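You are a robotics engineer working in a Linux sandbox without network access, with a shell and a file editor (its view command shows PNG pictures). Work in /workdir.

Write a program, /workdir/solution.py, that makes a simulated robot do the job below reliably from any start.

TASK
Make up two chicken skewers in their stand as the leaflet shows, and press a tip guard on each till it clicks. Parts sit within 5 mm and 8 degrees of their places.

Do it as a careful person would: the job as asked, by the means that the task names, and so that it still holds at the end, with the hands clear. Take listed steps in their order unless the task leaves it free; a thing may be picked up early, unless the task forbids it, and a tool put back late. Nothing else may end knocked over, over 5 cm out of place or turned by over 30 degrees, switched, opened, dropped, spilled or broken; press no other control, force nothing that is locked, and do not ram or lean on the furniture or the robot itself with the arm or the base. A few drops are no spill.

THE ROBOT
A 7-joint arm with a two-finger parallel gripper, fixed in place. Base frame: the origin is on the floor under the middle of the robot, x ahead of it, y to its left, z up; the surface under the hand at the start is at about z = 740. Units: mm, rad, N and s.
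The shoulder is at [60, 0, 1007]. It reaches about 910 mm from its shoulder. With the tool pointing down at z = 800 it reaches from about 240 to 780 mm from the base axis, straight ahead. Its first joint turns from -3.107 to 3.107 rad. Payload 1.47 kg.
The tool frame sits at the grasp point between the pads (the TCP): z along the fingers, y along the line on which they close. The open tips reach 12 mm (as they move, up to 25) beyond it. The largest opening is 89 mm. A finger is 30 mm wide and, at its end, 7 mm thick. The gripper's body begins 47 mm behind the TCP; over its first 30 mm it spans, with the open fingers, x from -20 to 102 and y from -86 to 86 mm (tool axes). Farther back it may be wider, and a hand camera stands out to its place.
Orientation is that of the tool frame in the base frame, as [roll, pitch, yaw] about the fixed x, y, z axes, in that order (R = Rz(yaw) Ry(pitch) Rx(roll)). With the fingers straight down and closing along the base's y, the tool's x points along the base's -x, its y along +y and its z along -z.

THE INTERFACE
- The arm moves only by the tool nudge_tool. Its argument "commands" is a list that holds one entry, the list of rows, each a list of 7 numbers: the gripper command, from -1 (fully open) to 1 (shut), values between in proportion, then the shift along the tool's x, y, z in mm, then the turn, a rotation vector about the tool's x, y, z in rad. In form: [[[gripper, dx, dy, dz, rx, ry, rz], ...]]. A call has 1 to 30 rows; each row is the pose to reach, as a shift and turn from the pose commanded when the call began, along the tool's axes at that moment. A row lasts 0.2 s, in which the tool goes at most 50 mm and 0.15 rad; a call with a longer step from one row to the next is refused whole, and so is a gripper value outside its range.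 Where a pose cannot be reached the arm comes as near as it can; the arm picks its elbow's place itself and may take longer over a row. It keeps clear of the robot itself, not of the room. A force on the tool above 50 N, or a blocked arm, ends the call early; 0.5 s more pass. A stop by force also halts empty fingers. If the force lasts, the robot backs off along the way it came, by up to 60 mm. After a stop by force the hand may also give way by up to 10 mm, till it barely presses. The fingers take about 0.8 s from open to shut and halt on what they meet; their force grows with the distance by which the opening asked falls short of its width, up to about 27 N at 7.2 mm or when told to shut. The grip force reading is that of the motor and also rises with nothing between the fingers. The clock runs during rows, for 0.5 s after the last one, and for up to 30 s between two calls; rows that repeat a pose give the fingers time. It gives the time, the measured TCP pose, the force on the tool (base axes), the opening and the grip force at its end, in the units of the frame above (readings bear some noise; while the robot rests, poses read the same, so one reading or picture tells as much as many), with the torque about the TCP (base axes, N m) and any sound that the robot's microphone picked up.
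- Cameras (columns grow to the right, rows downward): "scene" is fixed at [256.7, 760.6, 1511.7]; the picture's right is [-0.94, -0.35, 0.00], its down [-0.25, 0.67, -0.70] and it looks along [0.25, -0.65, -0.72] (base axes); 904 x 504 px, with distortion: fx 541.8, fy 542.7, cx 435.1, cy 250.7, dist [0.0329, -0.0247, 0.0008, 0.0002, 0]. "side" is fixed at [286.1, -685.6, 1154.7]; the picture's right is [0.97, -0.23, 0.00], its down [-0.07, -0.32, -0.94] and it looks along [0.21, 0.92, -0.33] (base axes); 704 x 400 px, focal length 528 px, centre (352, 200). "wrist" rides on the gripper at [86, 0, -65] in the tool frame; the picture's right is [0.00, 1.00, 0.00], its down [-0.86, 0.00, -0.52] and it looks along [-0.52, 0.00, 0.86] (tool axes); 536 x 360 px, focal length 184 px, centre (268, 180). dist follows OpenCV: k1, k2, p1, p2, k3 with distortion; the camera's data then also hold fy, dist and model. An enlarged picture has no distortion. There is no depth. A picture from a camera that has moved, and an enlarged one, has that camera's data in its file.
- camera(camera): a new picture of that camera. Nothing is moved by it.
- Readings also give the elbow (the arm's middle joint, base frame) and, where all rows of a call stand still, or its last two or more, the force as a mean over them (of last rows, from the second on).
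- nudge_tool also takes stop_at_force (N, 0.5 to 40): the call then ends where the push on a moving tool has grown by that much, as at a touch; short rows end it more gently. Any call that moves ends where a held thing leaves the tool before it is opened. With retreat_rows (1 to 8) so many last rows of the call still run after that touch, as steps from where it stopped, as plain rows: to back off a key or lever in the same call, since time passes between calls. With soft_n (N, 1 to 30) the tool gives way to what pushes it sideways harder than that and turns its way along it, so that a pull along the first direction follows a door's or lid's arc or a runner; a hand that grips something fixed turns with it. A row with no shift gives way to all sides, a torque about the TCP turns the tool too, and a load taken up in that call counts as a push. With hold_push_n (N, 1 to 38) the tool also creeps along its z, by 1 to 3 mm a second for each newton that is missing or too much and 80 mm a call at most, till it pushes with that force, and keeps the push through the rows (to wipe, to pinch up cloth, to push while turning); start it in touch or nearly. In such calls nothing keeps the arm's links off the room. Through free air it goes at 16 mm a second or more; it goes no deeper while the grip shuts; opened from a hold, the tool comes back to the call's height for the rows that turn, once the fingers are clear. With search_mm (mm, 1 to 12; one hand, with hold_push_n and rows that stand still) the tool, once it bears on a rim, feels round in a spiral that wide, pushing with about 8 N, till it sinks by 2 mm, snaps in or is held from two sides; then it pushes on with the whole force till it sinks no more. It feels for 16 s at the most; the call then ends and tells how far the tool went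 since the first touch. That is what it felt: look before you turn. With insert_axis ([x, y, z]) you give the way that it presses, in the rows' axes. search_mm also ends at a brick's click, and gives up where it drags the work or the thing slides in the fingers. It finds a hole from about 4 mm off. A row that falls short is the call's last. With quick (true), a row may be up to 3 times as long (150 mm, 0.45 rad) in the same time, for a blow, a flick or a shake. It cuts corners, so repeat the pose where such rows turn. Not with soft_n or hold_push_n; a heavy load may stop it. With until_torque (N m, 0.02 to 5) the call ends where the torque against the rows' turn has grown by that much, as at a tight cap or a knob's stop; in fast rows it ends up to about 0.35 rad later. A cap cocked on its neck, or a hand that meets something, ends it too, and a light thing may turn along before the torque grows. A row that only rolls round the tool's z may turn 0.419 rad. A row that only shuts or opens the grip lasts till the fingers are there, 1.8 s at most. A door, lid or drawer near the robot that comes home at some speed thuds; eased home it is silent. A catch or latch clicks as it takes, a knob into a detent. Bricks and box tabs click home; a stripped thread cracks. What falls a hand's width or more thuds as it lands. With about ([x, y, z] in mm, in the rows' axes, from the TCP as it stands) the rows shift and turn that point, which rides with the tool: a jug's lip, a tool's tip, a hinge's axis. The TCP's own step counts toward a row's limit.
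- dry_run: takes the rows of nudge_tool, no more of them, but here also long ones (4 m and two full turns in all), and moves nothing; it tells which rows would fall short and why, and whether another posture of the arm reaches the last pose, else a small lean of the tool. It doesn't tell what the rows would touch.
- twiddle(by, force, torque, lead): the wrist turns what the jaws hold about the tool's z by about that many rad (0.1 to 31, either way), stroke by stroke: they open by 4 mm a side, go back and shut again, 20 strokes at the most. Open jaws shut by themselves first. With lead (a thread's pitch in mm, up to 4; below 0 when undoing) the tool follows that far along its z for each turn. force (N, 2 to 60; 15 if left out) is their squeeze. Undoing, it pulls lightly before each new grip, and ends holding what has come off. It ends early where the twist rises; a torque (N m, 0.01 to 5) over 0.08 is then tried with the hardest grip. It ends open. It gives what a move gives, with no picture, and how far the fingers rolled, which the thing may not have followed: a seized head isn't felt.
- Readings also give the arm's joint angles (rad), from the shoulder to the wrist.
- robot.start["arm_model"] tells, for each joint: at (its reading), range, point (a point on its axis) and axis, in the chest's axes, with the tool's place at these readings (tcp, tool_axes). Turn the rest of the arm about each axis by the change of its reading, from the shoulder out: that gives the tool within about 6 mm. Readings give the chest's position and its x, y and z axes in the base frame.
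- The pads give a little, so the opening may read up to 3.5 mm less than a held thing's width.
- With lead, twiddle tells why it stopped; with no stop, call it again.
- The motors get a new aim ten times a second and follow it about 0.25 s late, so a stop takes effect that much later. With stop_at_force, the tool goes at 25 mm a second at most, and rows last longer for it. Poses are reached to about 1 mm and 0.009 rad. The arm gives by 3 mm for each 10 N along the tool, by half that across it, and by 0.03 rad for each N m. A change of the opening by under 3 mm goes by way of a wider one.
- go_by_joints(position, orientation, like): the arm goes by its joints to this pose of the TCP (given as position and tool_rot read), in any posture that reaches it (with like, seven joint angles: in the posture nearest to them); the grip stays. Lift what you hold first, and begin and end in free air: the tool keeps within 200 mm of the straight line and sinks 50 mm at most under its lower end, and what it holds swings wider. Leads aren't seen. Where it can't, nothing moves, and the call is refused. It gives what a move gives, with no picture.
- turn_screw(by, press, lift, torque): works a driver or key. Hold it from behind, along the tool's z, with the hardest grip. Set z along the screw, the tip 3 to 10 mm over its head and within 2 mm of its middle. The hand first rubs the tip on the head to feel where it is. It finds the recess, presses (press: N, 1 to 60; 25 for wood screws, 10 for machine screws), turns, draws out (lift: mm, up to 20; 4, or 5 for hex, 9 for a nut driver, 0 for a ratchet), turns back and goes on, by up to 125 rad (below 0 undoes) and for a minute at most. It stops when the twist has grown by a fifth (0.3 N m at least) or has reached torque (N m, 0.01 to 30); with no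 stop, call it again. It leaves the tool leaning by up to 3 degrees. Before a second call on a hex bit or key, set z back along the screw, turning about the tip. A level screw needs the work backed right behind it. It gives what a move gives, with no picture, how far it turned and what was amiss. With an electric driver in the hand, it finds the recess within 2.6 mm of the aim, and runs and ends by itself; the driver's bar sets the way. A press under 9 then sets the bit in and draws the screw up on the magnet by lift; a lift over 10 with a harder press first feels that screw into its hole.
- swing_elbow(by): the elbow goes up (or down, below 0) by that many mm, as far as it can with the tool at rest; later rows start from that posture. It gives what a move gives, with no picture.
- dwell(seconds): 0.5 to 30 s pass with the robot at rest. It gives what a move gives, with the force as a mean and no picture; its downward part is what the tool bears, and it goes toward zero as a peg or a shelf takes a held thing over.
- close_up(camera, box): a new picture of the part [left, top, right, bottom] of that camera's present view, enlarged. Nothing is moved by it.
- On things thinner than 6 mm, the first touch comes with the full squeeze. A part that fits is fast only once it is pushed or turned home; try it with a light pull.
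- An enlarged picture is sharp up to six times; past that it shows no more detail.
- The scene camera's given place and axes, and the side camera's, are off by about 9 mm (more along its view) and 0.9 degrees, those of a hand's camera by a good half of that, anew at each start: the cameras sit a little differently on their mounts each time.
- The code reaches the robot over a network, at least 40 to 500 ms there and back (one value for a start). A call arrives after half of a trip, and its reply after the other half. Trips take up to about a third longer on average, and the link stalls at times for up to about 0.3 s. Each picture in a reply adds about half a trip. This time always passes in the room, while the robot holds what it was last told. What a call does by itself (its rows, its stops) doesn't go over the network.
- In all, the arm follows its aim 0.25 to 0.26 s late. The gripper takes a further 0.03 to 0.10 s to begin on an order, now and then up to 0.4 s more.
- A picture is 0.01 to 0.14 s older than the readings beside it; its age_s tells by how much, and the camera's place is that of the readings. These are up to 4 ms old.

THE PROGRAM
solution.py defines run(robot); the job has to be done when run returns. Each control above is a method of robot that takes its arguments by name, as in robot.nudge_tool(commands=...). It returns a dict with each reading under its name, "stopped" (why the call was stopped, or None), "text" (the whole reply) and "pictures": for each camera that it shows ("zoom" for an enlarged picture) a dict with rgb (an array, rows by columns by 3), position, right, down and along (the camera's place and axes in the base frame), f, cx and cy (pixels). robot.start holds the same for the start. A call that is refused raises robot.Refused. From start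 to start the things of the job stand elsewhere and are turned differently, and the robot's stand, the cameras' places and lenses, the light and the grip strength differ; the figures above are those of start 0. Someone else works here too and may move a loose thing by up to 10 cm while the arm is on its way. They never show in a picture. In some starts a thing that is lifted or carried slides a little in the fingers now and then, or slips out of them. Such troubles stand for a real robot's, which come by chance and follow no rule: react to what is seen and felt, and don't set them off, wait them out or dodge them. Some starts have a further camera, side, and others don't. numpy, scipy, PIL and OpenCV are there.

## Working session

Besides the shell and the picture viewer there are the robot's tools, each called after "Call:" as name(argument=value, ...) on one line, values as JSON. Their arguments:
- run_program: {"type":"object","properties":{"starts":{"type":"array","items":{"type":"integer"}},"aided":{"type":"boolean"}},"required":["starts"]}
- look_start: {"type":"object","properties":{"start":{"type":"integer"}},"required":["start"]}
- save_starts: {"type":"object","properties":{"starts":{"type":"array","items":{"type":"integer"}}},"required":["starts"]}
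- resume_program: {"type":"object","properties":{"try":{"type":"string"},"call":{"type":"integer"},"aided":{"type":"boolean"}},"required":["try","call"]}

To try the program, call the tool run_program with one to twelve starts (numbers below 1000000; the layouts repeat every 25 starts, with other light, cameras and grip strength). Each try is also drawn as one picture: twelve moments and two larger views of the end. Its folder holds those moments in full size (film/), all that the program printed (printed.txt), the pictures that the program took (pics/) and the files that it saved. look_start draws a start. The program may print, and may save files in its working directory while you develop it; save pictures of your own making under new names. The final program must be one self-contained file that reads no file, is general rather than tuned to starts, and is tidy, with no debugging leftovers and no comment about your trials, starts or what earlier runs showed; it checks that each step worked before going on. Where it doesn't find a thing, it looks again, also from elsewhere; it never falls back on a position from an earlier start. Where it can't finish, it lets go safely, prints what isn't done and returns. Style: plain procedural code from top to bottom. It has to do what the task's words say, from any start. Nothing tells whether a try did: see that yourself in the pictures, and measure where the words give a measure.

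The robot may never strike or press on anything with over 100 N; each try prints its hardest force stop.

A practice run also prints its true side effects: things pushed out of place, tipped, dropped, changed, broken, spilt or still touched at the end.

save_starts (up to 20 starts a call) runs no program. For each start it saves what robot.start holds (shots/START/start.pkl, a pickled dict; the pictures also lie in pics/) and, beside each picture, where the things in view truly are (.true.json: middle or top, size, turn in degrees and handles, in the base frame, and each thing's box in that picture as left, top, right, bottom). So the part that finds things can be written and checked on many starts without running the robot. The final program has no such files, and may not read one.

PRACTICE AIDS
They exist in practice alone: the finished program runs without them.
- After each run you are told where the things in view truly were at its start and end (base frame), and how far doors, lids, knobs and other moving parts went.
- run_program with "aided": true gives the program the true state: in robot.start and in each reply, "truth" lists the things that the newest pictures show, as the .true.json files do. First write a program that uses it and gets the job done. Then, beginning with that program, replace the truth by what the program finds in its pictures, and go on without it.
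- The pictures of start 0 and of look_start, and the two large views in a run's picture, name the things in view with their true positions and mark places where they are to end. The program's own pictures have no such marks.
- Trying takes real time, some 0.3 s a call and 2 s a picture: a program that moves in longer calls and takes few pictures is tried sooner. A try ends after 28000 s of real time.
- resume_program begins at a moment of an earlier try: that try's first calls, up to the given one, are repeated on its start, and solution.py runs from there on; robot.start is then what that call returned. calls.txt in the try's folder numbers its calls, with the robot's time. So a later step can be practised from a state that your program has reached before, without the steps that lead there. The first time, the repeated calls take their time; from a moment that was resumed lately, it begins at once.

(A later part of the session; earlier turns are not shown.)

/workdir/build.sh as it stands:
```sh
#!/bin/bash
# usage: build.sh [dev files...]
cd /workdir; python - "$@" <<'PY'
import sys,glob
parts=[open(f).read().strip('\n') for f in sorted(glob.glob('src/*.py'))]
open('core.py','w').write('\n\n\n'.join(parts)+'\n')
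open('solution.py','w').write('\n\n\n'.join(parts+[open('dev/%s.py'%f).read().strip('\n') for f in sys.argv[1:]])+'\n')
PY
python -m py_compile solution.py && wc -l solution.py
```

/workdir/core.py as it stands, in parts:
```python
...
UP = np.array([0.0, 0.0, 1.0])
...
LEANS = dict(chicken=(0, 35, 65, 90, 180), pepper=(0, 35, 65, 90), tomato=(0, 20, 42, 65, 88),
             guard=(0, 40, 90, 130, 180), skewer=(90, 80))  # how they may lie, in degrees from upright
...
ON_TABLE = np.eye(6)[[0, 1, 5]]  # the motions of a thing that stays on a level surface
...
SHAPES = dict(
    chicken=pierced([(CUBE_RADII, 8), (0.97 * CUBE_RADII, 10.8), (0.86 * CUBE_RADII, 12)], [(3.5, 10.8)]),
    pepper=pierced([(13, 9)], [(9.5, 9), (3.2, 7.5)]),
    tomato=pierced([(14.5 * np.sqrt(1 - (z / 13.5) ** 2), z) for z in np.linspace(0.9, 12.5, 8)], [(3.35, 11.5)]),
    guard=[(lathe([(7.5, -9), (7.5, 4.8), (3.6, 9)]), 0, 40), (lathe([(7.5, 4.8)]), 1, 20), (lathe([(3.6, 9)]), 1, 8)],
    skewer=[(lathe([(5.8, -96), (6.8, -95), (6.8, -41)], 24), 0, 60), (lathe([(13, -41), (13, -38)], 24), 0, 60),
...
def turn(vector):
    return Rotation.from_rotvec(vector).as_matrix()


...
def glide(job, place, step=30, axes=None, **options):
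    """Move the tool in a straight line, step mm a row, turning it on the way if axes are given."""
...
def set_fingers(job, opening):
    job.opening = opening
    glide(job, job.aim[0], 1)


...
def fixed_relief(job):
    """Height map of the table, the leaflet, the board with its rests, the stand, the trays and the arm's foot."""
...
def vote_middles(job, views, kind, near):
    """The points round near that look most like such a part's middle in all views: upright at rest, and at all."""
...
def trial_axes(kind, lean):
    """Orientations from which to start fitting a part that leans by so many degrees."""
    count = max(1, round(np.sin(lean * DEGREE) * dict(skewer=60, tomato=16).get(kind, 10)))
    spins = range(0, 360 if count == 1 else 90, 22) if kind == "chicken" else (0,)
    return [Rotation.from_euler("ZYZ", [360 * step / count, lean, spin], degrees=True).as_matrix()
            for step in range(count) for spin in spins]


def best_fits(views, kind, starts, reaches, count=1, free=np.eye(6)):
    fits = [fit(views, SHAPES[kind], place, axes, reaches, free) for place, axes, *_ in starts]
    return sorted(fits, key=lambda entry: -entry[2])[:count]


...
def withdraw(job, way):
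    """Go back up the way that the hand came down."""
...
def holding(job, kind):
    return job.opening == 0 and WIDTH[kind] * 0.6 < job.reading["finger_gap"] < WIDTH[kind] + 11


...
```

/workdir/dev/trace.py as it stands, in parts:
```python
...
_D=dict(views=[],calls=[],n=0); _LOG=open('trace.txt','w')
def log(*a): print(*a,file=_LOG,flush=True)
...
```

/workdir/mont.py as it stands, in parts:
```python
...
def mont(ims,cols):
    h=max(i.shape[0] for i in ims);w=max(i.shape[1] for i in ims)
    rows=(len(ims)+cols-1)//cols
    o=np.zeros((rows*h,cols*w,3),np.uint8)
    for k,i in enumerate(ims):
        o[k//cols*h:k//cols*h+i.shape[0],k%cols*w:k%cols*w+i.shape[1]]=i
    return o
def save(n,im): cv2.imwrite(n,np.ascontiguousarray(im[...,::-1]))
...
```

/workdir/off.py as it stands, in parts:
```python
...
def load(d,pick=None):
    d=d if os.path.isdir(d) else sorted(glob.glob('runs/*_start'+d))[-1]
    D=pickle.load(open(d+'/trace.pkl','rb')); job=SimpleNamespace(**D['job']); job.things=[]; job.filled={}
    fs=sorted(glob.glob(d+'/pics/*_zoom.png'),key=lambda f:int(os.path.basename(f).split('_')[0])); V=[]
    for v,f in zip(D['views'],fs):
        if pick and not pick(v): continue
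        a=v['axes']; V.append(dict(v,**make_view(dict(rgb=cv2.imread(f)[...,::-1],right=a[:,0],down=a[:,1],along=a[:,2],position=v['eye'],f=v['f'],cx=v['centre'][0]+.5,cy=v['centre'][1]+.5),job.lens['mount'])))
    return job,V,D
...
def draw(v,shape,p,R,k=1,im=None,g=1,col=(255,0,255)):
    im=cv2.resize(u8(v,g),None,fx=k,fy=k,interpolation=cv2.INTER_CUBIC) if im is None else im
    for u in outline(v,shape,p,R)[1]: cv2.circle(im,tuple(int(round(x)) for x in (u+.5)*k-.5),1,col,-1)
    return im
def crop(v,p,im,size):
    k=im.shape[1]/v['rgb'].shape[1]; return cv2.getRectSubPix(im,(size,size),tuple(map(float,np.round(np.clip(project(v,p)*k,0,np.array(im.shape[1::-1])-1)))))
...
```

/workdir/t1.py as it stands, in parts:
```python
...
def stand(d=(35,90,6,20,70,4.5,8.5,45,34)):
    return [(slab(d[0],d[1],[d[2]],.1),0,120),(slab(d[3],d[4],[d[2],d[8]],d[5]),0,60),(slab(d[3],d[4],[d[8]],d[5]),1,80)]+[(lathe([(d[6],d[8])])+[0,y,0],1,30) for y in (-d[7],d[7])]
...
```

```bash
cd /workdir && python rep.py 027 | cut -c1-200; grep -n "plan tomato" runs/027_start39/trace.txt | cut -c1-220
```

```text
== runs/027_start115 cpu 89.601348339
  #133 HELD_FAILED chicken
  #137 PICK_FAILED
  #171 plan NONE chicken [329.   604.07 766.03]
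  #200 SET_DOWN
  #200 NEWPLACE ('chicken cube', 542.0, 192.0, 766.0) 120.0 0
  #228 tries 3 SEATED chicken TRUTH chicken d[ 1.5 -0.5 -0. ] yaw170 tilt0 stand [303
  minq {'measure_stand': 0.01, 'pick_up': 0.27, 'see_held': -0.14, 'is_seated_sk': 0.19, 'follow_stand': 0.12, 'is_seated': 0.44} refused 3
== runs/027_start118 cpu 110.85030220600001
  #64 REFUSED twice
  #64 REFUSED twice
  #64 REFUSED twice
  #64 REFUSED twice
  #106 held skewer [ 7.38 -0.09 26.53] moved [-1.22 -1.34  6.  ] turned [ 0.02  2.22 -0.05]
  #113 plan NONE chicken [ 757.92 -262.92  766.25]
  #113 plan NONE chicken [ 757.92 -262.92  766.25]
  #140 SET_DOWN
  #140 NEWPLACE ('chicken cube', 352.0, -465.0, 766.0) -120.0 0
  #168 tries 3 SEATED chicken TRUTH chicken d[-0.3 -0.1 -0.3] yaw-44 tilt0 stand [ 64
  #346 NEWPLACE ('cherry tomato', 516.0, -230.0, 767.0) 134.0 1
  #348 PICK_FAILED
  #348 NEWPLACE ('cherry tomato', 483.0, -251.0, 766.0) 130.0 0
  minq {'measure_stand': 0.42, 'pick_up': -0.19, 'see_held': -0.05, 'is_seated_sk': 0.25, 'follow_stand': 0.14, 'is_seated': 0.53} refused 16
== runs/027_start120 cpu 77.339130994
  #261 NEWPLACE ('chicken cube', 345.0, 235.0, 766.0) -171.0 0
  #263 PICK_FAILED
  #263 NEWPLACE ('chicken cube', 358.0, 204.0, 766.0) -168.0 0
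  #446 held chicken [ 1.28 -0.69 24.03] moved [ 0.12 -0.34  8.31] turned [ 0.01  0.24 -0.02]
  minq {'measure_stand': 0.46, 'pick_up': -0.2, 'see_held': -0.09, 'is_seated_sk': 0.25, 'follow_stand': 0.17, 'is_seated': 0.48} refused 3
== runs/027_start121 cpu 74.732250546
  #85 tries 4 SEATED skewer TRUTH skewer d[-0.4 -1.  -0.2] yaw-118 tilt0 stand [469.
  minq {'measure_stand': 0.45, 'pick_up': 0.39, 'see_held': -0.06, 'is_seated_sk': 0.24, 'follow_stand': 0.14, 'is_seated': 0.38} refused 3
== runs/027_start128 cpu 90.3615378
  #113 plan NONE chicken [365.4  542.69 766.02]
  #142 SET_DOWN
  #142 NEWPLACE ('chicken cube', 542.0, 192.0, 766.0) -150.0 0
  #142 plan NONE chicken [322.83 592.43 766.02]
  #167 SET_DOWN
  #167 NEWPLACE ('chicken cube', 454.0, 350.0, 770.0) -150.0 0
  #188 held chicken [-2.26  0.2  28.33] moved [-2.83 -0.1   5.58] turned [-0.01 -0.75 -0.01]
  #195 tries 4 SEATED chicken TRUTH chicken d[ 0.1  0.4 -0. ] yaw45 tilt0 stand [304.
  #348 held chicken [ 8.53  0.37 18.82] moved [ 3.81 -0.07  0.66] turned [-0.    0.01  0.01]
  minq {'measure_stand': 0.43, 'pick_up': 0.37, 'see_held': -0.01, 'is_seated_sk': 0.26, 'follow_stand': 0.12, 'is_seated': 0.45} refused 2
== runs/027_start37 cpu 80.54611704499999
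  #342 survey ch1.04 ch1.02 gu0.99 gu0.98 gu0.59 gu0.51 gu0.50 gu0.48 gu0.47 gu0.46 gu0.46 gu0.45 to1.04
  minq {'measure_stand': 0.46, 'pick_up': 0.32, 'see_held': 0.01, 'is_seated_sk': 0.2, 'follow_stand': 0.16, 'is_seated': 0.51} refused 2
== runs/027_start39 cpu 96.483907871
  #64 #64 t100 pick_up/withdraw/glide [484.8, 300.7, 837.9] F [-0.3, -0.6, 0.3] gap 0.0 stopped in row 6: the held thing left the tool; the commanded pose is now the measured one
  #65 tries 1 NOT_SEATED skewer TRUTH skewer d[ 239.  -276.8  -86.4] yaw-45 tilt90 s
  #65 survey ch1.05 ch1.04 ch1.04 ch1.03 ch1.02 gu1.01 gu0.79 gu0.47 gu0.47 gu0.47 gu0.46 gu0.46 pe1.02 pe0.67 sk1.00 sk0.97 to1.09 to0.83
  #124 #124 t194 pick_up/withdraw/glide [485.4, 303.4, 1014.5] F [-1.1, 0.1, 2.0] gap 0.1 stopped in row 7: the held thing left the tool; the commanded pose is now the measured one {'heard': 'thud'}
  #125 NEWPLACE ('steel skewer', 487.0, 304.0, 772.0) -50.0 84
  #125 tries 1 NOT_SEATED skewer TRUTH skewer d[ 251.  -264.8  -85.4] yaw-50 tilt84 s
  #125 survey ch1.04 ch1.04 ch1.03 ch1.02 ch1.01 gu0.99 gu0.79 gu0.49 gu0.46 gu0.46 pe1.02 pe0.68 sk0.99 sk0.95 to1.08 to0.82
  #298 held chicken [-3.1  -0.9  26.29] moved [-2.7  -0.42  4.49] turned [-0.    0.28 -0.04]
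  #488 #488 t842 pick_up/withdraw/glide [561.7, 211.3, 1040.5] F [-0.2, -1.0, -1.2] gap 0.0 stopped in row 7: the held thing left the tool; the commanded pose is now the measured one {'heard': 'thud'}
  #488 NEWPLACE ('cherry tomato', 546.0, 199.0, 768.0) 40.0 81
  #488 tries 1 NOT_SEATED tomato TRUTH tomato d[-62.9  64.7  -0.9] yaw106 tilt0 stand
  #488 survey ch1.03 ch1.02 gu0.98 gu0.81 gu0.48 gu0.47 gu0.46 gu0.46 gu0.46 to1.00
  #583 SLIDE_FAILED
  #590 #590 t992 set_down/withdraw/glide [546.0, 198.9, 840.2] F [-0.3, -0.3, 1.2] gap 42.5  {'heard': 'thud'}
  #591 SET_DOWN
  #591 NEWPLACE ('cherry tomato', 527.0, -228.0, 14.0) 65.0 117
  #591 survey ch1.03 ch1.02 gu0.99 gu0.79 gu0.49 gu0.49 gu0.48 gu0.48 gu0.45
  #591 survey ch1.02 ch0.99 gu1.00 gu0.62 gu0.50 gu0.46
  #591 survey ch1.05 ch1.03 gu0.96 gu0.81 gu0.51 gu0.48 gu0.48 gu0.46 gu0.46
  minq {'measure_stand': 0.49, 'pick_up': 0.28, 'see_held': -0.04, 'is_seated_sk': -0.11, 'follow_stand': 0.19, 'is_seated': -0.01} refused 2
== runs/027_start86 cpu 94.847292921
  #104 REFUSED twice
  #104 REFUSED twice
  #146 plan NONE chicken [352.56 566.37 765.23]
  #175 SET_DOWN
  #175 NEWPLACE ('chicken cube', 577.0, 157.0, 766.0) 30.0 0
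  #203 tries 3 SEATED chicken TRUTH chicken d[-0.2 -0.1  0.8] yaw-11 tilt0 stand [339
  #484 HELD_FAILED guard
  #488 HELD_FAILED guard
  #492 HELD_FAILED guard
  #496 HELD_FAILED guard
  #500 HELD_FAILED guard
  #504 HELD_FAILED guard
  #508 HELD_FAILED guard
  #512 HELD_FAILED guard
  #516 HELD_FAILED guard
  #520 HELD_FAILED guard
  #524 SLIDE_FAILED
  #532 SET_DOWN
  #559 tries 3 SEATED guard TRUTH guard d[ 0.8 -0.4  0.8] yaw-6 tilt0 stand [339.15 4
  #559 survey gu1.00 gu0.62 gu0.52 gu0.46 gu0.46
  minq {'measure_stand': 0.45, 'pick_up': 0.37, 'see_held': -0.16, 'is_seated_sk': 0.15, 'follow_stand': 0.13, 'is_seated': 0.41} refused 5
370:plan tomato [276.82 655.54 766.87] cost0.0 hold [ 0.  0. 15.] tilt-0 az 60->-30 open 42.7 goal [236.05 568.77 897.87]
408:plan tomato [561.08 211.19 766.87] cost0.0 hold [-0.  0. 15.] tilt-0 az 150->-30 open 42.7 goal [299.89 505.33 897.87]
430:plan tomato [545.76 198.74 767.91] cost0.1 hold [-0.  0. 17.] tilt10 az 3->-30 open 42.7 goal [299.89 505.33 897.87]
```

```bash
cd /workdir && sed -n '424,620p' runs/027_start39/trace.txt | grep -v "fit see_held" | cut -c1-210 | head -110
```

```text
   fit follow_stand q0.23 [ 0.44 -0.49  0.  ]
   best is_seated tomato q-0.01 [ 0.02 -2.15 -1.9 ]
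   fit follow_stand q0.26 [ 0.25 -0.32  0.  ]
NOT_SEATED tomato TRUTH tomato d[-62.9  64.7  -0.9] yaw106 tilt0 stand [267.97 537.05 754.37] [[269.0, 537.0, 771.0]]
survey ch1.03 ch1.02 gu0.98 gu0.81 gu0.48 gu0.47 gu0.46 gu0.46 gu0.46 to1.00
pose tomato [200, 201, 202] [545.76 198.74 767.91] tilt10 q0.40 TRUTH tomato d[0.2 0.3 0.1] yaw40 tilt81
plan tomato [545.76 198.74 767.91] cost0.1 hold [-0.  0. 17.] tilt10 az 3->-30 open 42.7 goal [299.89 505.33 897.87]
  #533 t911 pick_up/set_fingers/glide [475.9, 315.4, 1047.3] F [0.2, -0.2, -0.2] gap 42.1  {'mean force': [-0.04, 0.08, 0.02]}
  #534 t912 come_above/travel/swing [546.0, 198.4, 1043.4] F [-0.4, 0.4, -1.1] gap 42.1  
  #535 t915 pick_up/come_above/glide [545.4, 199.2, 840.5] F [0.2, -0.4, 0.7] gap 42.1  
   view 203 ['pick_up'] TRUTH tomato d[0.2 0.3 0.1] yaw40 tilt81
   fit pick_up q0.28 [-0.4   0.2   0.23]
   fit pick_up q0.41 [-1.44  0.69  0.  ]
  #537 t918 add_part/pick_up/glide [545.3, 198.6, 785.3] F [0.5, -0.4, 0.6] gap 42.1  
  #538 t920 pick_up/set_fingers/glide [545.2, 198.6, 785.6] F [0.7, 0.0, 0.8] gap 29.1  {'mean force': [0.0, -0.05, -0.17]}
   view 204 ['see_held'] TRUTH tomato d[ 0.6  0.4 -0.1] yaw42 tilt78
held tomato [ 0.8  -0.15 17.53] moved [ 0.5  -0.15  0.08] turned [ 0.   -0.12 -0.  ]
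  #540 t922 pick_up/withdraw/glide [545.0, 199.0, 840.4] F [-0.1, 0.0, -1.1] gap 29.1  
  #541 t925 pick_up/withdraw/glide [545.3, 198.9, 1042.2] F [0.7, 0.1, 0.0] gap 29.1  
  #542 t928 come_above/travel/swing [301.9, 504.2, 1050.1] F [0.1, -0.7, -0.4] gap 28.5  
  #543 t929 deliver/come_above/glide [302.6, 504.2, 1007.1] F [-0.3, 0.4, 0.1] gap 28.5  
   view 205 ['see_held'] TRUTH tomato d[ 0.3 -0.5  1.3] yaw18 tilt82
held tomato [ 0.69  0.3  16.92] moved [-0.12  0.46 -0.62] turned [ 0.    0.04 -0.  ]
  #545 t931 deliver/slide_home/glide [303.0, 504.3, 989.1] F [0.4, 0.0, -0.4] gap 28.5  
  #546 t934 deliver/slide_home/glide [303.1, 504.8, 982.8] F [1.1, -0.5, 0.4] gap 28.5 stopped in row 7: the force on the tool changed by as much as was asked; the commanded pos 
  #547 t935 deliver/slide_home/glide [302.5, 504.0, 992.2] F [0.5, 0.3, 0.4] gap 28.5  
   view 206 ['see_held'] TRUTH tomato d[ 0.4 -0.3  2.2] yaw18 tilt82
held tomato [ 0.54  0.09 16.28] moved [-0.26  0.24 -1.25] turned [0.   0.01 0.  ]
  #549 t936 deliver/slide_home/glide [301.4, 504.0, 987.7] F [0.6, 0.5, -1.1] gap 28.5  
  #550 t938 deliver/slide_home/glide [301.4, 504.4, 983.0] F [0.7, 0.5, 0.0] gap 28.5 stopped in row 6: the force on the tool changed by as much as was asked; the commanded pos 
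  #551 t940 deliver/slide_home/glide [301.4, 504.0, 991.4] F [-0.1, -0.4, 0.0] gap 28.5  
   view 207 ['see_held'] TRUTH tomato d[ 0.4 -0.2  2. ] yaw18 tilt82
held tomato [ 0.55  0.01 16.36] moved [-0.25  0.17 -1.18] turned [-0.    0.03  0.  ]
  #553 t941 deliver/slide_home/glide [302.3, 501.3, 987.4] F [-0.8, -0.8, -1.0] gap 28.5  
  #554 t943 deliver/slide_home/glide [302.3, 502.2, 982.8] F [0.5, 1.0, 0.9] gap 28.5 stopped in row 7: the force on the tool changed by as much as was asked; the commanded pos 
  #555 t944 deliver/slide_home/glide [302.4, 501.4, 992.2] F [0.2, 0.1, -0.2] gap 28.5  
   view 208 ['see_held'] TRUTH tomato d[-0.5  0.2  1.2] yaw18 tilt82
held tomato [ 0.54  0.04 16.3 ] moved [-0.26  0.19 -1.24] turned [ 0.   -0.01 -0.  ]
  #557 t946 deliver/slide_home/glide [304.5, 505.4, 988.0] F [-0.3, -0.4, -0.4] gap 28.5  
  #558 t948 deliver/slide_home/glide [304.2, 505.8, 982.7] F [-0.3, -1.6, 0.5] gap 28.5 stopped in row 6: the force on the tool changed by as much as was asked; the commanded pos 
  #559 t949 deliver/slide_home/glide [304.2, 505.5, 992.4] F [0.2, -0.6, 0.0] gap 28.5  
   view 209 ['see_held'] TRUTH tomato d[-0.3  0.2  1. ] yaw18 tilt82
held tomato [ 0.63  0.13 16.71] moved [-0.17  0.29 -0.82] turned [ 0.    0.01 -0.  ]
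  #561 t951 deliver/slide_home/glide [300.2, 502.9, 987.9] F [-1.0, 0.0, -0.2] gap 28.5  
  #562 t953 deliver/slide_home/glide [301.2, 503.1, 983.4] F [-0.9, -0.6, 1.0] gap 28.5 stopped in row 7: the force on the tool changed by as much as was asked; the commanded pos 
  #563 t954 deliver/slide_home/glide [300.2, 502.7, 991.6] F [-0.9, 1.1, -0.2] gap 28.5  
   view 210 ['see_held'] TRUTH tomato d[0.6 0.  1.8] yaw18 tilt82
held tomato [ 0.58  0.14 16.43] moved [-0.22  0.29 -1.1 ] turned [0.   0.03 0.  ]
  #565 t956 deliver/slide_home/glide [303.5, 502.4, 987.7] F [0.5, 0.8, 0.0] gap 28.5  
  #566 t958 deliver/slide_home/glide [304.1, 502.5, 982.7] F [-0.7, -0.5, 1.4] gap 28.5 stopped in row 6: the force on the tool changed by as much as was asked; the commanded pos 
  #567 t959 deliver/slide_home/glide [303.5, 502.3, 991.1] F [0.1, 0.5, -0.7] gap 28.5  
   view 211 ['see_held'] TRUTH tomato d[ 0.3 -0.6  1.3] yaw18 tilt82
held tomato [ 0.57 -0.06 16.42] moved [-0.23  0.1  -1.11] turned [-0.    0.04  0.  ]
  #569 t960 deliver/slide_home/glide [300.8, 506.8, 988.0] F [-0.1, 0.3, -0.2] gap 28.5  
  #570 t962 deliver/slide_home/glide [301.8, 507.4, 983.2] F [0.6, -1.6, -0.3] gap 28.5 stopped in row 6: the force on the tool changed by as much as was asked; the commanded pos 
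  #571 t964 deliver/slide_home/glide [300.9, 507.1, 992.2] F [-0.7, 0.3, 0.1] gap 28.5  
   view 212 ['see_held'] TRUTH tomato d[ 1.  -0.3  1.2] yaw18 tilt82
held tomato [ 0.65  0.11 16.78] moved [-0.16  0.26 -0.76] turned [ 0.   -0.01  0.  ]
  #573 t965 deliver/slide_home/glide [300.1, 500.2, 988.0] F [-0.1, 0.8, -1.5] gap 28.5  
  #574 t968 deliver/slide_home/glide [300.8, 500.7, 980.7] F [0.1, 0.5, 0.5] gap 28.5 stopped in row 8: the force on the tool changed by as much as was asked; the commanded pos 
  #575 t969 deliver/slide_home/glide [300.5, 500.5, 992.5] F [-0.5, 0.0, -0.1] gap 28.5  
   view 213 ['see_held'] TRUTH tomato d[0.3 0.3 1.9] yaw18 tilt82
held tomato [ 0.62  0.1  16.56] moved [-0.18  0.26 -0.97] turned [ 0.   -0.02 -0.  ]
  #577 t970 deliver/slide_home/glide [305.8, 504.5, 988.2] F [0.6, 0.6, -0.3] gap 28.5  
  #578 t973 deliver/slide_home/glide [306.3, 504.9, 982.3] F [0.5, 0.1, -0.2] gap 28.5 stopped in row 7: the force on the tool changed by as much as was asked; the commanded pos 
  #579 t974 deliver/slide_home/glide [306.3, 504.7, 992.2] F [0.0, 0.2, 0.5] gap 28.5  
   view 214 ['see_held'] TRUTH tomato d[-0.3  0.   1.2] yaw18 tilt82
held tomato [ 0.64  0.04 16.77] moved [-0.16  0.2  -0.76] turned [ 0.  0. -0.]
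  #581 t975 deliver/slide_home/glide [299.5, 504.7, 987.9] F [-0.6, -0.3, -0.2] gap 28.5  
  #582 t977 deliver/slide_home/glide [299.3, 506.1, 983.2] F [-0.4, -1.1, 0.7] gap 28.5 stopped in row 7: the force on the tool changed by as much as was asked; the commanded pos 
  #583 t979 deliver/slide_home/glide [298.4, 504.6, 992.1] F [0.6, 1.1, -0.6] gap 28.5  
SLIDE_FAILED
  #584 t980 deliver/withdraw/glide [299.2, 504.6, 1007.2] F [0.0, -0.5, 0.0] gap 28.5  
  #585 t981 deliver/withdraw/glide [301.3, 502.4, 1049.6] F [-0.1, 1.3, -1.1] gap 28.5  
  #586 t984 come_above/travel/swing [545.6, 198.4, 1043.6] F [1.0, -1.2, -1.0] gap 28.5  
  #587 t986 set_down/come_above/glide [546.7, 198.2, 840.3] F [-0.7, 0.0, -1.1] gap 28.5  
  #588 t989 add_part/set_down/glide [546.4, 199.1, 785.0] F [0.4, 0.6, -0.1] gap 28.5  
  #589 t990 set_down/set_fingers/glide [546.2, 199.0, 785.0] F [-0.6, 0.3, 0.0] gap 42.5  {'mean force': [-0.25, -0.04, -0.07]}
  #590 t992 set_down/withdraw/glide [546.0, 198.9, 840.2] F [-0.3, -0.3, 1.2] gap 42.5  {'heard': 'thud'}
  #591 t994 set_down/withdraw/glide [545.2, 198.7, 1043.2] F [-0.2, 0.5, -0.4] gap 42.5  
SET_DOWN
NEWPLACE ('cherry tomato', 527.0, -228.0, 14.0) 65.0 117
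survey ch1.03 ch1.02 gu0.99 gu0.79 gu0.49 gu0.49 gu0.48 gu0.48 gu0.45
survey ch1.02 ch0.99 gu1.00 gu0.62 gu0.50 gu0.46
survey ch1.05 ch1.03 gu0.96 gu0.81 gu0.51 gu0.48 gu0.48 gu0.46 gu0.46
  #664 t1094 let_go/glide [-106.4, 614.0, 1078.7] F [0.2, -0.1, 0.4] gap 42.5  
cpu 96.483907871
```

```bash
cd /workdir && cat t25.py; python t25.py 39:200,201,202,203,204,205 86:0 2>&1 | tail -3; grep -n "plan guard" runs/027_start86/trace.txt | cut -c1-200
```

```text
from off import *
ims=[]
for a in sys.argv[1:]:
    d,ns=a.split(':'); ns=list(map(int,ns.split(',')))
    job,V,D=load(d,lambda v:v['n'] in ns)
    ims+=[lab(u8(v,.8),'%s:%d'%(d,v['n'])) for v in V]
save('v/a.png',mont(ims,3))
501:plan guard [308.12 296.16 762.23] cost0.2 hold [ 0. -0. 18.] tilt-0 az -180->-30 open 29.1 goal [307.15 499.4  950.23]
668:plan guard [621.21 364.37 762.23] cost0.2 hold [-0. -0. 18.] tilt-0 az 30->150 open 29.1 goal [307.15 499.4  950.23]
711:plan guard [308.43 296.61 762.23] cost0.2 hold [ 0.  0. 18.] tilt-0 az -15->150 open 29.1 goal [371.15 436.13 950.23]
```

View /workdir/v/a.png

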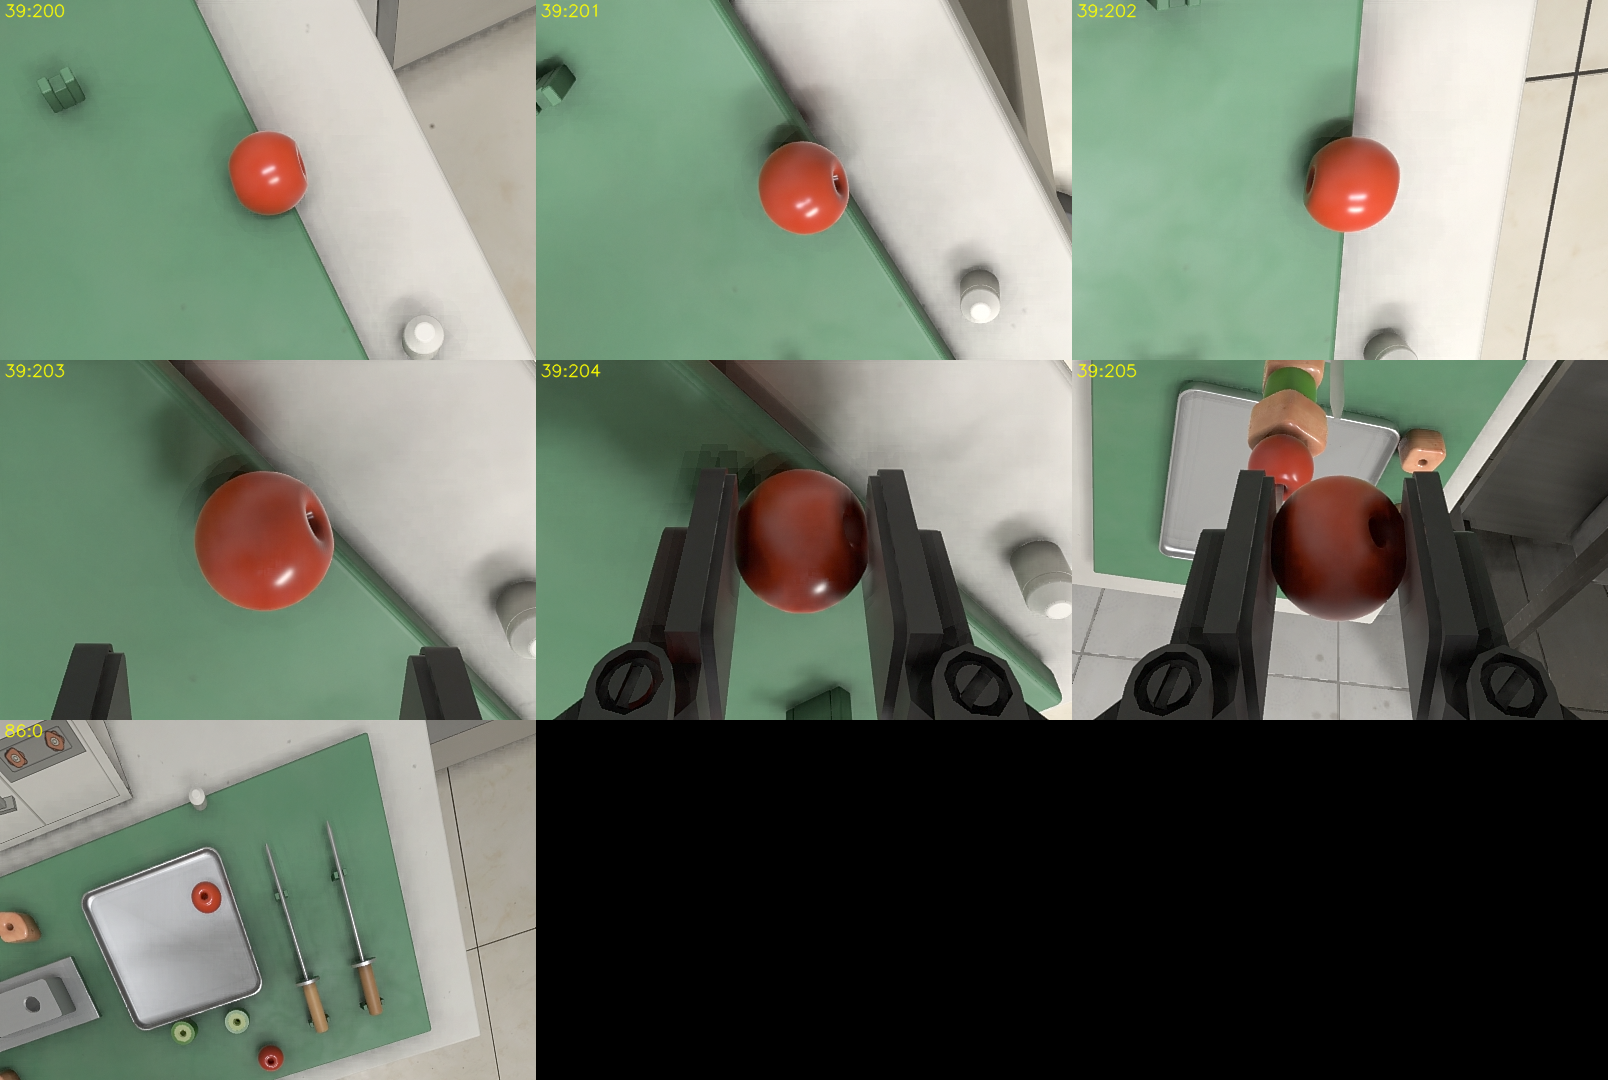

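```bash
cd /workdir && cat > t41.py <<'E'
from off import *
job,V,D=load('runs/027_start39',lambda v:v['n'] in (200,201,202)); job.ground=fixed_relief(job)
kind='tomato'; near=np.array([546,199,762.]); resting,anywhere=vote_middles(job,V,kind,near); print(resting,anywhere)
ims=[]
for lean in LEANS[kind]:
    starts=[(anywhere if lean%180 else resting,a) for a in trial_axes(kind,lean)]
    starts=best_fits(V,kind,starts,[3,3,2],2,np.eye(6) if lean%180 else ON_TABLE)
    p,R,q=best_fits(V,kind,starts,[3,2,1.5,1,1])[0]; print(lean,p,R[:,2],round(q,3))
    if lean in (0,88): ims+=[crop(v,p,draw(v,SHAPES[kind],p,R,2),260) for v in V]
save('v/a.png',mont(ims,6))
E
python t41.py; grep -h "pose tomato" runs/0[12]*/trace.txt | grep -v "tilt0 q.*tilt[01]$" | cut -c1-160; grep -l "pose tomato.*tilt[1-9][0-9]*$" runs/0*/trace.txt; grep -h "pose tomato" runs/0[12]*/trace.txt | grep -o "q0\.[0-9]*" | sort | uniq -c | tr '\n' ' '; ls dev runs | cut -c1-3 | uniq -c | tr '\n' ' '
```

```text
[545. 199. 766.] [546. 199. 768.]
0 [545.75 198.74 767.9 ] [-0.16 -0.01  0.99] 0.403
20 [545.68 198.67 767.68] [-0.17 -0.18  0.97] 0.388
42 [545.6  198.64 768.51] [ 0.58 -0.46  0.67] 0.332
65 [545.86 198.6  768.33] [ 0.82 -0.37  0.44] 0.316
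88 [545.1  199.01 768.29] [-0.52  0.85 -0.12] 0.356
pose tomato [109, 110, 111] [ 569.32 -110.46  766.42] tilt0 q0.73 TRUTH tomato d[0.7 0.5 0.6] yaw104 tilt4
pose tomato [138, 139, 140] [612.42 264.73 757.04] tilt37 q0.69 TRUTH tomato d[ 1.6  0.3 -0. ] yaw-8 tilt40
pose tomato [152, 153, 154] [612.62 264.73 757.29] tilt38 q0.69 TRUTH tomato d[ 1.4  0.3 -0.3] yaw-8 tilt40
pose tomato [168, 169, 170] [612.63 264.97 756.99] tilt38 q0.67 TRUTH tomato d[1.4 0.  0. ] yaw-8 tilt40
pose tomato [184, 185, 186] [612.68 264.96 756.55] tilt38 q0.69 TRUTH tomato d[1.3 0.  0.4] yaw-8 tilt40
pose tomato [200, 201, 202] [612.59 264.78 756.91] tilt38 q0.68 TRUTH tomato d[1.4 0.2 0.1] yaw-8 tilt40
pose tomato [200, 201, 202] [545.76 198.74 767.91] tilt10 q0.40 TRUTH tomato d[0.2 0.3 0.1] yaw40 tilt81
runs/020_start106/trace.txt
runs/021_start120/trace.txt
runs/027_start39/trace.txt
      1 q0.40       1 q0.56       2 q0.60       2 q0.64       1 q0.65       5 q0.66       2 q0.67       1 q0.68       8 q0.69       2 q0.70       1 q0.71       6 q0.72       8 q0.73       4 q0.74       6 q0.75       4 q0.76       6 q0.77       8 q0.78       3 q0.79       1 q0.80       4 q0.81       3 q0.82       2 q0.83       1 q0.84       1 q0.86       1 dev       1 col       1 ful       1 ins       1 lea       1 ref       1 tra       1        1 run       1 003       1 004       1 005       1 006       1 007       1 008       6 009       1 010      12 011       1 012       8 013       1 014       1 015       1 016       1 017       1 018       1 019      10 020      12 021       8 025       1 026       8 027 
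```

View /workdir/v/a.png

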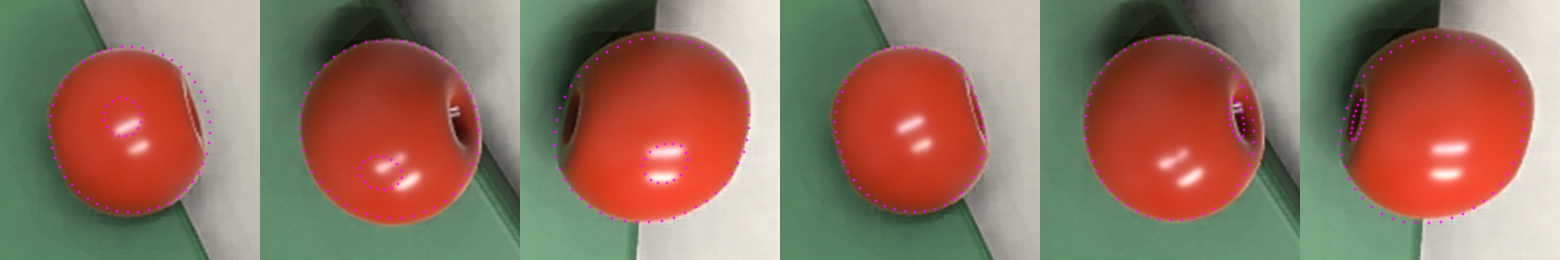

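```bash
cd /workdir && sed -n '498,712p' runs/027_start86/trace.txt | grep -v "fit see_held" | cut -c1-150 | grep -v "HELD_FAILED" | awk 'NR<32 || NR>62'
```

```text
   fit follow_stand q0.14 [-0.17 -0.93  0.  ]
SEATED chicken TRUTH chicken d[ 0.8 -0.1  0.8] yaw90 tilt0 stand [339.15 467.76 753.23] [[339.0, 467.0, 771.0]]
pose guard [155, 156, 157] [308.12 296.16 762.23] tilt0 q0.54 TRUTH guard d[-0.1 -0.2  0.8] yaw-147 tilt0
plan guard [308.12 296.16 762.23] cost0.2 hold [ 0. -0. 18.] tilt-0 az -180->-30 open 29.1 goal [307.15 499.4  950.23]
  #474 t793 pick_up/set_fingers/glide [335.5, 366.1, 1047.1] F [-0.2, 0.3, 0.5] gap 28.9  {'mean force': [0.07, 0.02, 0.06]}
  #475 t796 come_above/travel/swing [307.7, 296.0, 1043.2] F [0.2, 0.1, 0.0] gap 28.9  
  #476 t798 pick_up/come_above/glide [308.3, 296.7, 835.5] F [0.1, -0.6, -0.1] gap 28.9  
   view 158 ['pick_up'] TRUTH guard d[-0.1 -0.2  0.8] yaw-147 tilt0
   fit pick_up q0.48 [-0.07  0.39  0.  ]
   fit pick_up q0.69 [-0.3   0.31  0.  ]
  #478 t802 add_part/pick_up/glide [307.2, 298.1, 780.2] F [0.6, 0.7, 0.0] gap 28.9  
  #479 t803 pick_up/set_fingers/glide [307.3, 297.9, 780.1] F [0.5, -0.2, -0.5] gap 15.0  {'mean force': [0.02, 0.09, 0.12]}
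   view 159 ['see_held'] TRUTH guard d[-0.1  0.1  0.8] yaw-147 tilt0
held guard [ 0.03  0.52 18.04] moved [0.78 0.52 0.17] turned [ 0.03 -0.11  0.  ]
  #481 t806 pick_up/withdraw/glide [305.5, 296.5, 833.6] F [0.3, 0.3, -0.5] gap 15.0  
  #482 t808 pick_up/withdraw/glide [310.4, 293.2, 1043.7] F [-0.3, 0.4, -0.1] gap 15.0  
  #483 t813 come_above/travel/swing [306.5, 499.9, 1046.3] F [-0.4, -0.2, 0.5] gap 11.2  
  #484 t814 deliver/come_above/glide [306.3, 498.2, 1004.6] F [0.3, -0.1, 0.5] gap 11.2  
   view 160 ['see_held'] TRUTH guard d[-0.1  0.2 43.4] yaw-8 tilt0
  #486 t816 deliver/slide_home/glide [309.4, 498.2, 984.5] F [0.6, 0.4, 0.1] gap 11.2  
  #487 t818 deliver/slide_home/glide [308.8, 500.2, 976.0] F [-0.6, 1.3, 0.5] gap 11.2 stopped in row 8: the force on the tool changed by as much as w
  #488 t819 deliver/slide_home/glide [307.8, 498.9, 990.2] F [0.4, 0.4, 0.6] gap 11.2  
   view 161 ['see_held'] TRUTH guard d[ 0.4  1.5 43.8] yaw-8 tilt1
  #490 t820 deliver/slide_home/glide [306.0, 499.9, 984.9] F [0.2, -0.4, -0.9] gap 11.2  
  #491 t823 deliver/slide_home/glide [307.3, 499.5, 976.4] F [0.4, -0.6, 0.9] gap 11.2 stopped in row 8: the force on the tool changed by as much as w
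  #492 t824 deliver/slide_home/glide [306.2, 497.4, 988.9] F [-0.1, 0.5, -0.1] gap 11.2  
   view 162 ['see_held'] TRUTH guard d[-0.  -0.  44.1] yaw-8 tilt0
  #494 t825 deliver/slide_home/glide [308.1, 495.7, 984.6] F [0.0, 0.8, 0.7] gap 11.2  
  #495 t828 deliver/slide_home/glide [306.5, 496.7, 976.6] F [-0.5, -0.1, 1.1] gap 11.2 stopped in row 8: the force on the tool changed by as much as 
  #496 t829 deliver/slide_home/glide [305.6, 495.8, 989.0] F [0.7, 0.2, 0.5] gap 11.2  
   view 163 ['see_held'] TRUTH guard d[ 0.7  0.8 44. ] yaw-8 tilt1
  #528 t874 set_down/come_above/glide [307.4, 297.1, 834.3] F [-1.1, 0.1, -0.1] gap 10.8  
  #529 t877 add_part/set_down/glide [308.6, 294.9, 780.5] F [0.3, 0.5, 0.5] gap 10.8  
  #530 t878 set_down/set_fingers/glide [308.5, 295.0, 780.6] F [-0.6, -0.7, 0.0] gap 28.5  {'mean force': [0.09, -0.06, 0.05]}
  #531 t880 set_down/withdraw/glide [309.2, 297.1, 835.9] F [-0.2, 0.6, 0.1] gap 28.5  
  #532 t882 set_down/withdraw/glide [306.3, 296.8, 1041.5] F [0.6, 0.1, 0.3] gap 28.5  
SET_DOWN
pose guard [171, 172, 173] [621.21 364.37 762.23] tilt0 q0.44 TRUTH guard d[-0.2 -1.4  0.8] yaw-121 tilt0
plan guard [621.21 364.37 762.23] cost0.2 hold [-0. -0. 18.] tilt-0 az 30->150 open 29.1 goal [307.15 499.4  950.23]
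  #541 t899 pick_up/set_fingers/glide [529.2, 447.1, 1047.1] F [0.0, -0.3, -0.4] gap 28.5  {'mean force': [-0.41, -0.01, 0.01]}
  #542 t900 come_above/travel/swing [562.5, 326.3, 1043.6] F [0.2, 0.4, 0.6] gap 28.5  
  #543 t902 pick_up/come_above/glide [622.2, 364.9, 832.8] F [-0.4, -0.1, -0.1] gap 28.5  
   view 174 ['pick_up'] TRUTH guard d[-0.2 -1.4  0.8] yaw-121 tilt0
   fit pick_up q0.52 [-0.04  0.07  0.  ]
   fit pick_up q0.67 [-0.03  0.04  0.  ]
  #545 t906 add_part/pick_up/glide [621.2, 364.0, 779.5] F [0.4, 0.0, -0.5] gap 28.5  
  #546 t907 pick_up/set_fingers/glide [621.2, 364.0, 779.4] F [0.2, -0.1, 0.5] gap 14.6  {'mean force': [-0.05, 0.06, 0.17]}
   view 175 ['see_held'] TRUTH guard d[-0.4 -0.   0.8] yaw-121 tilt0
held guard [ 0.64 -0.46 17.22] moved [ 0.41 -0.46  0.05] turned [ 0.01 -0.22  0.  ]
  #548 t909 pick_up/withdraw/glide [621.4, 365.4, 836.4] F [-0.4, 0.5, -0.5] gap 14.6  
  #549 t912 pick_up/withdraw/glide [563.6, 328.3, 1044.6] F [-0.2, 0.8, -0.3] gap 14.6  
  #550 t914 come_above/travel/swing [306.9, 499.3, 1046.3] F [0.2, -0.5, 0.3] gap 14.6  
  #551 t915 deliver/come_above/glide [307.2, 499.3, 1003.9] F [0.0, 1.8, -0.6] gap 14.6  
   view 176 ['see_held'] TRUTH guard d[ 1.6 -0.3  1.3] yaw-6 tilt0
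held guard [ 0.61  0.08 17.36] moved [-0.03  0.54  0.14] turned [ 0.02 -0.17 -0.  ]
  #553 t917 deliver/slide_home/glide [306.8, 498.3, 984.0] F [-0.8, -0.1, 0.0] gap 14.6  
  #554 t919 deliver/slide_home/glide [307.5, 498.0, 969.3] F [0.1, 0.7, 0.1] gap 14.6  
  #555 t920 deliver/slide_home/glide [307.4, 498.5, 968.3] F [-0.7, -0.2, 0.4] gap 14.6  
  #556 t922 deliver/press_guard/glide [307.2, 498.8, 967.0] F [0.5, 0.0, 7.2] gap 14.6  {'heard': 'snap'}
  #557 t924 deliver/set_fingers/glide [307.0, 498.6, 967.0] F [0.3, 0.4, -0.3] gap 29.7  {'mean force': [0.16, -0.19, 0.1]}
  #558 t925 deliver/withdraw/glide [307.8, 500.0, 999.2] F [-0.3, 0.2, 0.2] gap 29.7  
  #559 t926 deliver/withdraw/glide [308.5, 498.7, 1047.2] F [0.0, -0.2, -0.4] gap 29.7  
NEWPLACE ('tip guard', 308.0, 499.0, 951.0) -6.0 0
   best is_seated guard q0.41 [0.44 0.3  0.06]
   fit follow_stand q0.13 [ 0.11 -0.34  0.  ]
SEATED guard TRUTH guard d[ 0.8 -0.4  0.8] yaw-6 tilt0 stand [339.15 467.76 753.23] [[339.0, 467.0, 771.0]]
pose guard [187, 188, 189] [300.84 543.99 757.67] tilt34 q0.09 TRUTH guard d[  7.2 -45.  193.3] yaw-6 tilt0
pose guard [192, 193, 194] [419.29 615.96 760.05] tilt42 q0.13 TRUTH guard d[-111.3 -117.   190.9] yaw-6 tilt0
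pose guard [197, 198, 199] [304.39 520.52 787.04] tilt76 q0.10 TRUTH guard d[  3.6 -21.5 164. ] yaw-6 tilt0
survey gu1.00 gu0.62 gu0.52 gu0.46 gu0.46
pose guard [213, 214, 215] [308.43 296.61 762.23] tilt0 q0.59 TRUTH guard d[ 0.6 -0.6  0.8] yaw-156 tilt0
plan guard [308.43 296.61 762.23] cost0.2 hold [ 0.  0. 18.] tilt-0 az -15->150 open 29.1 goal [371.15 436.13 950.23]
  #638 t1018 pick_up/set_fingers/glide [335.0, 367.0, 1047.3] F [0.0, 0.4, 0.3] gap 29.7  {'mean force': [-0.02, 0.04, 0.16]}
```

```bash
cd /workdir && grep -n -B3 -A3 "moved \[ 3.81" runs/027_start128/trace.txt | grep -v "fit see" | cut -c1-160; grep -n "view.*see_held" runs/027_start128/trace.txt | sed -n '14,24p' | cut -c1-120; python t25.py 86:159,160,161
```

```text
356:held chicken [ 8.53  0.37 18.82] moved [ 3.81 -0.07  0.66] turned [-0.    0.01  0.01]
357-  #350 t651 deliver/slide_home/glide [346.2, 457.2, 982.9] F [0.0, 0.0, 0.4] gap 29.0  
358-  #351 t654 deliver/slide_home/glide [347.8, 457.4, 967.8] F [1.0, -0.4, -1.2] gap 29.0  
359-  #352 t658 deliver/slide_home/glide [346.9, 457.8, 885.2] F [-0.5, 0.4, -0.4] gap 29.0  
270:   view 97 ['see_held'] TRUTH pepper d[ 0.4 -0.2  0. ] yaw-31 tilt0
301:   view 106 ['see_held'] TRUTH chicken d[-0.1  0.  -0. ] yaw-149 tilt0
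308:   view 107 ['see_held'] TRUTH chicken d[ 0.7  0.2 -0.3] yaw5 tilt0
339:   view 116 ['see_held'] TRUTH chicken d[-0.3  0.2  1.5] yaw-62 tilt90
346:   view 117 ['see_held'] TRUTH chicken d[-0.5  0.3 -1.9] yaw-50 tilt1
377:   view 126 ['see_held'] TRUTH tomato d[-0.  -0.1  0.5] yaw-133 tilt0
384:   view 127 ['see_held'] TRUTH tomato d[ 0.3  0.5 -1. ] yaw107 tilt0
415:   view 136 ['see_held'] TRUTH tomato d[-0.7  0.4  0.5] yaw72 tilt0
422:   view 137 ['see_held'] TRUTH tomato d[-0.8 -0.  -1.2] yaw42 tilt4
453:   view 146 ['see_held'] TRUTH chicken d[-0.8 -0.3 -0. ] yaw98 tilt0
460:   view 147 ['see_held'] TRUTH chicken d[-0.9  0.5 -0.1] yaw55 tilt0
```

View /workdir/v/a.png

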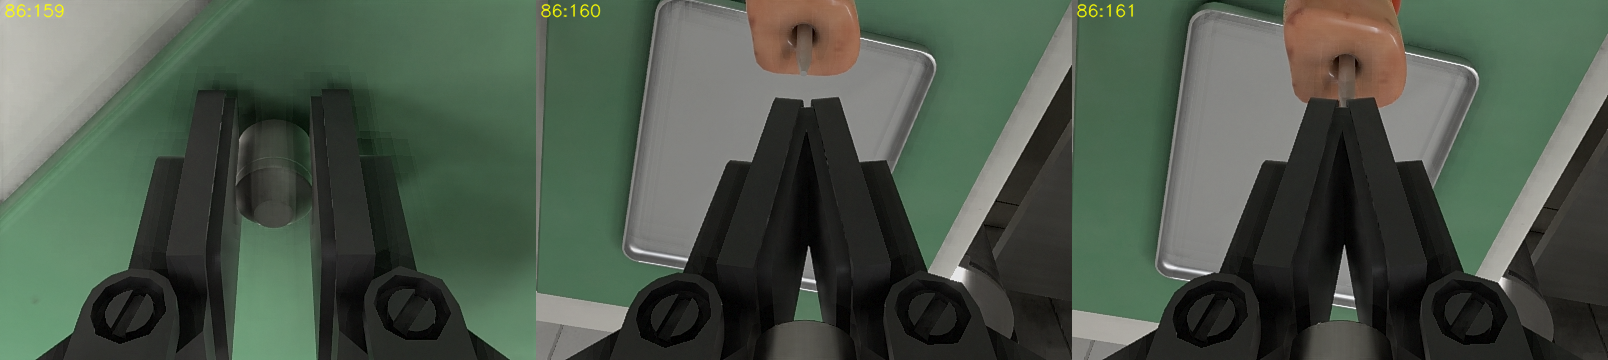

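```bash
cd /workdir && cat > dev/drop.py <<'E'
_pick=pick_up
def pick_up(job,plan):
    held=_pick(job,plan)
    if held and holding(job,plan.thing.kind) and _D.pop('drop',None):
        way=plan.take; r=_D['rng']
        glide(job,way.above+r.uniform(20,110)*UP,30,turn(r.normal(0,.05 if plan.thing.kind=='skewer' else .22,3))@way.axes)
        set_fingers(job,plan.opening); withdraw(job,way); set_fingers(job,0); log('NEWPLACE TEST DROP',plan.thing.kind)
    return held
_add=add_part
def add_part(job,kind,side,yaw):
    r=_D.setdefault('rng',np.random.default_rng(int(job.stand[0][0]*1000)))
    _D['drop']=r.random()<dict(skewer=.35,chicken=.2).get(kind,1)
    try: _add(job,kind,side,yaw)
    except RuntimeError as e:
        log('SLIDE_FAILED GAVE UP',kind,e); print('GAVE UP',e)
        if kind=='skewer': raise
E
./build.sh trace full drop; cat rep.py
```

```text
1248 solution.py
"""short report of run folders"""
import sys,glob,re,numpy as np
for d in sorted(sum([glob.glob('runs/'+a+'*') for a in sys.argv[1:]],[])):
    L=open(d+'/trace.txt').read().split('\n'); print('==',d,L[-2][:40]); n='';tries=0;qs={};last=''
    for l in L:
        m=re.match(r'  (#\d+)',l)
        if m: n=m.group(1)
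        if l.startswith('held'):
            tries+=1; mv=np.array(re.findall(r'\[(.*?)\]',l)[1].split(),float); tu=np.array(re.findall(r'\[(.*?)\]',l)[2].split(),float)
            if np.linalg.norm(mv)>3.2 or np.linalg.norm(tu)>6 or not mv.any(): print(' ',n,l[:130])
        m=re.match(r'   (fit|best) (\w+) (\w+ )?q(-?[\d.]+)',l)
        if m and m.group(2,1)!=('see_held','best'): qs.setdefault(m.group(2)+('_sk' if m.group(3)=='skewer ' else ''),[]).append(float(m.group(4)))
        if 'SEATED' in l:
            if tries>2 or 'NOT' in l: print(' ',n,'tries',tries,l[:70])
            tries=0
        elif l.startswith('NEWPLACE'):
            if float(l.split(',')[3].split(')')[0])<815: print(' ',n,l)
        elif re.search(r'FAILED|SET_DOWN|plan NONE|out of reach|leant|Error|thud',l) or ('stopped' in l and 'as much as' not in l) or (l.startswith('survey') and int(n[1:])>60): print(' ',n,l[:250].strip())
        elif 'REFUSED' in l and 'REFUSED' in last and 'come_above' in l: print(' ',n,'REFUSED twice')
        last=l
    print('  minq',{k:min(v) for k,v in qs.items()},'refused',sum('REFUSED' in l for l in L))
```

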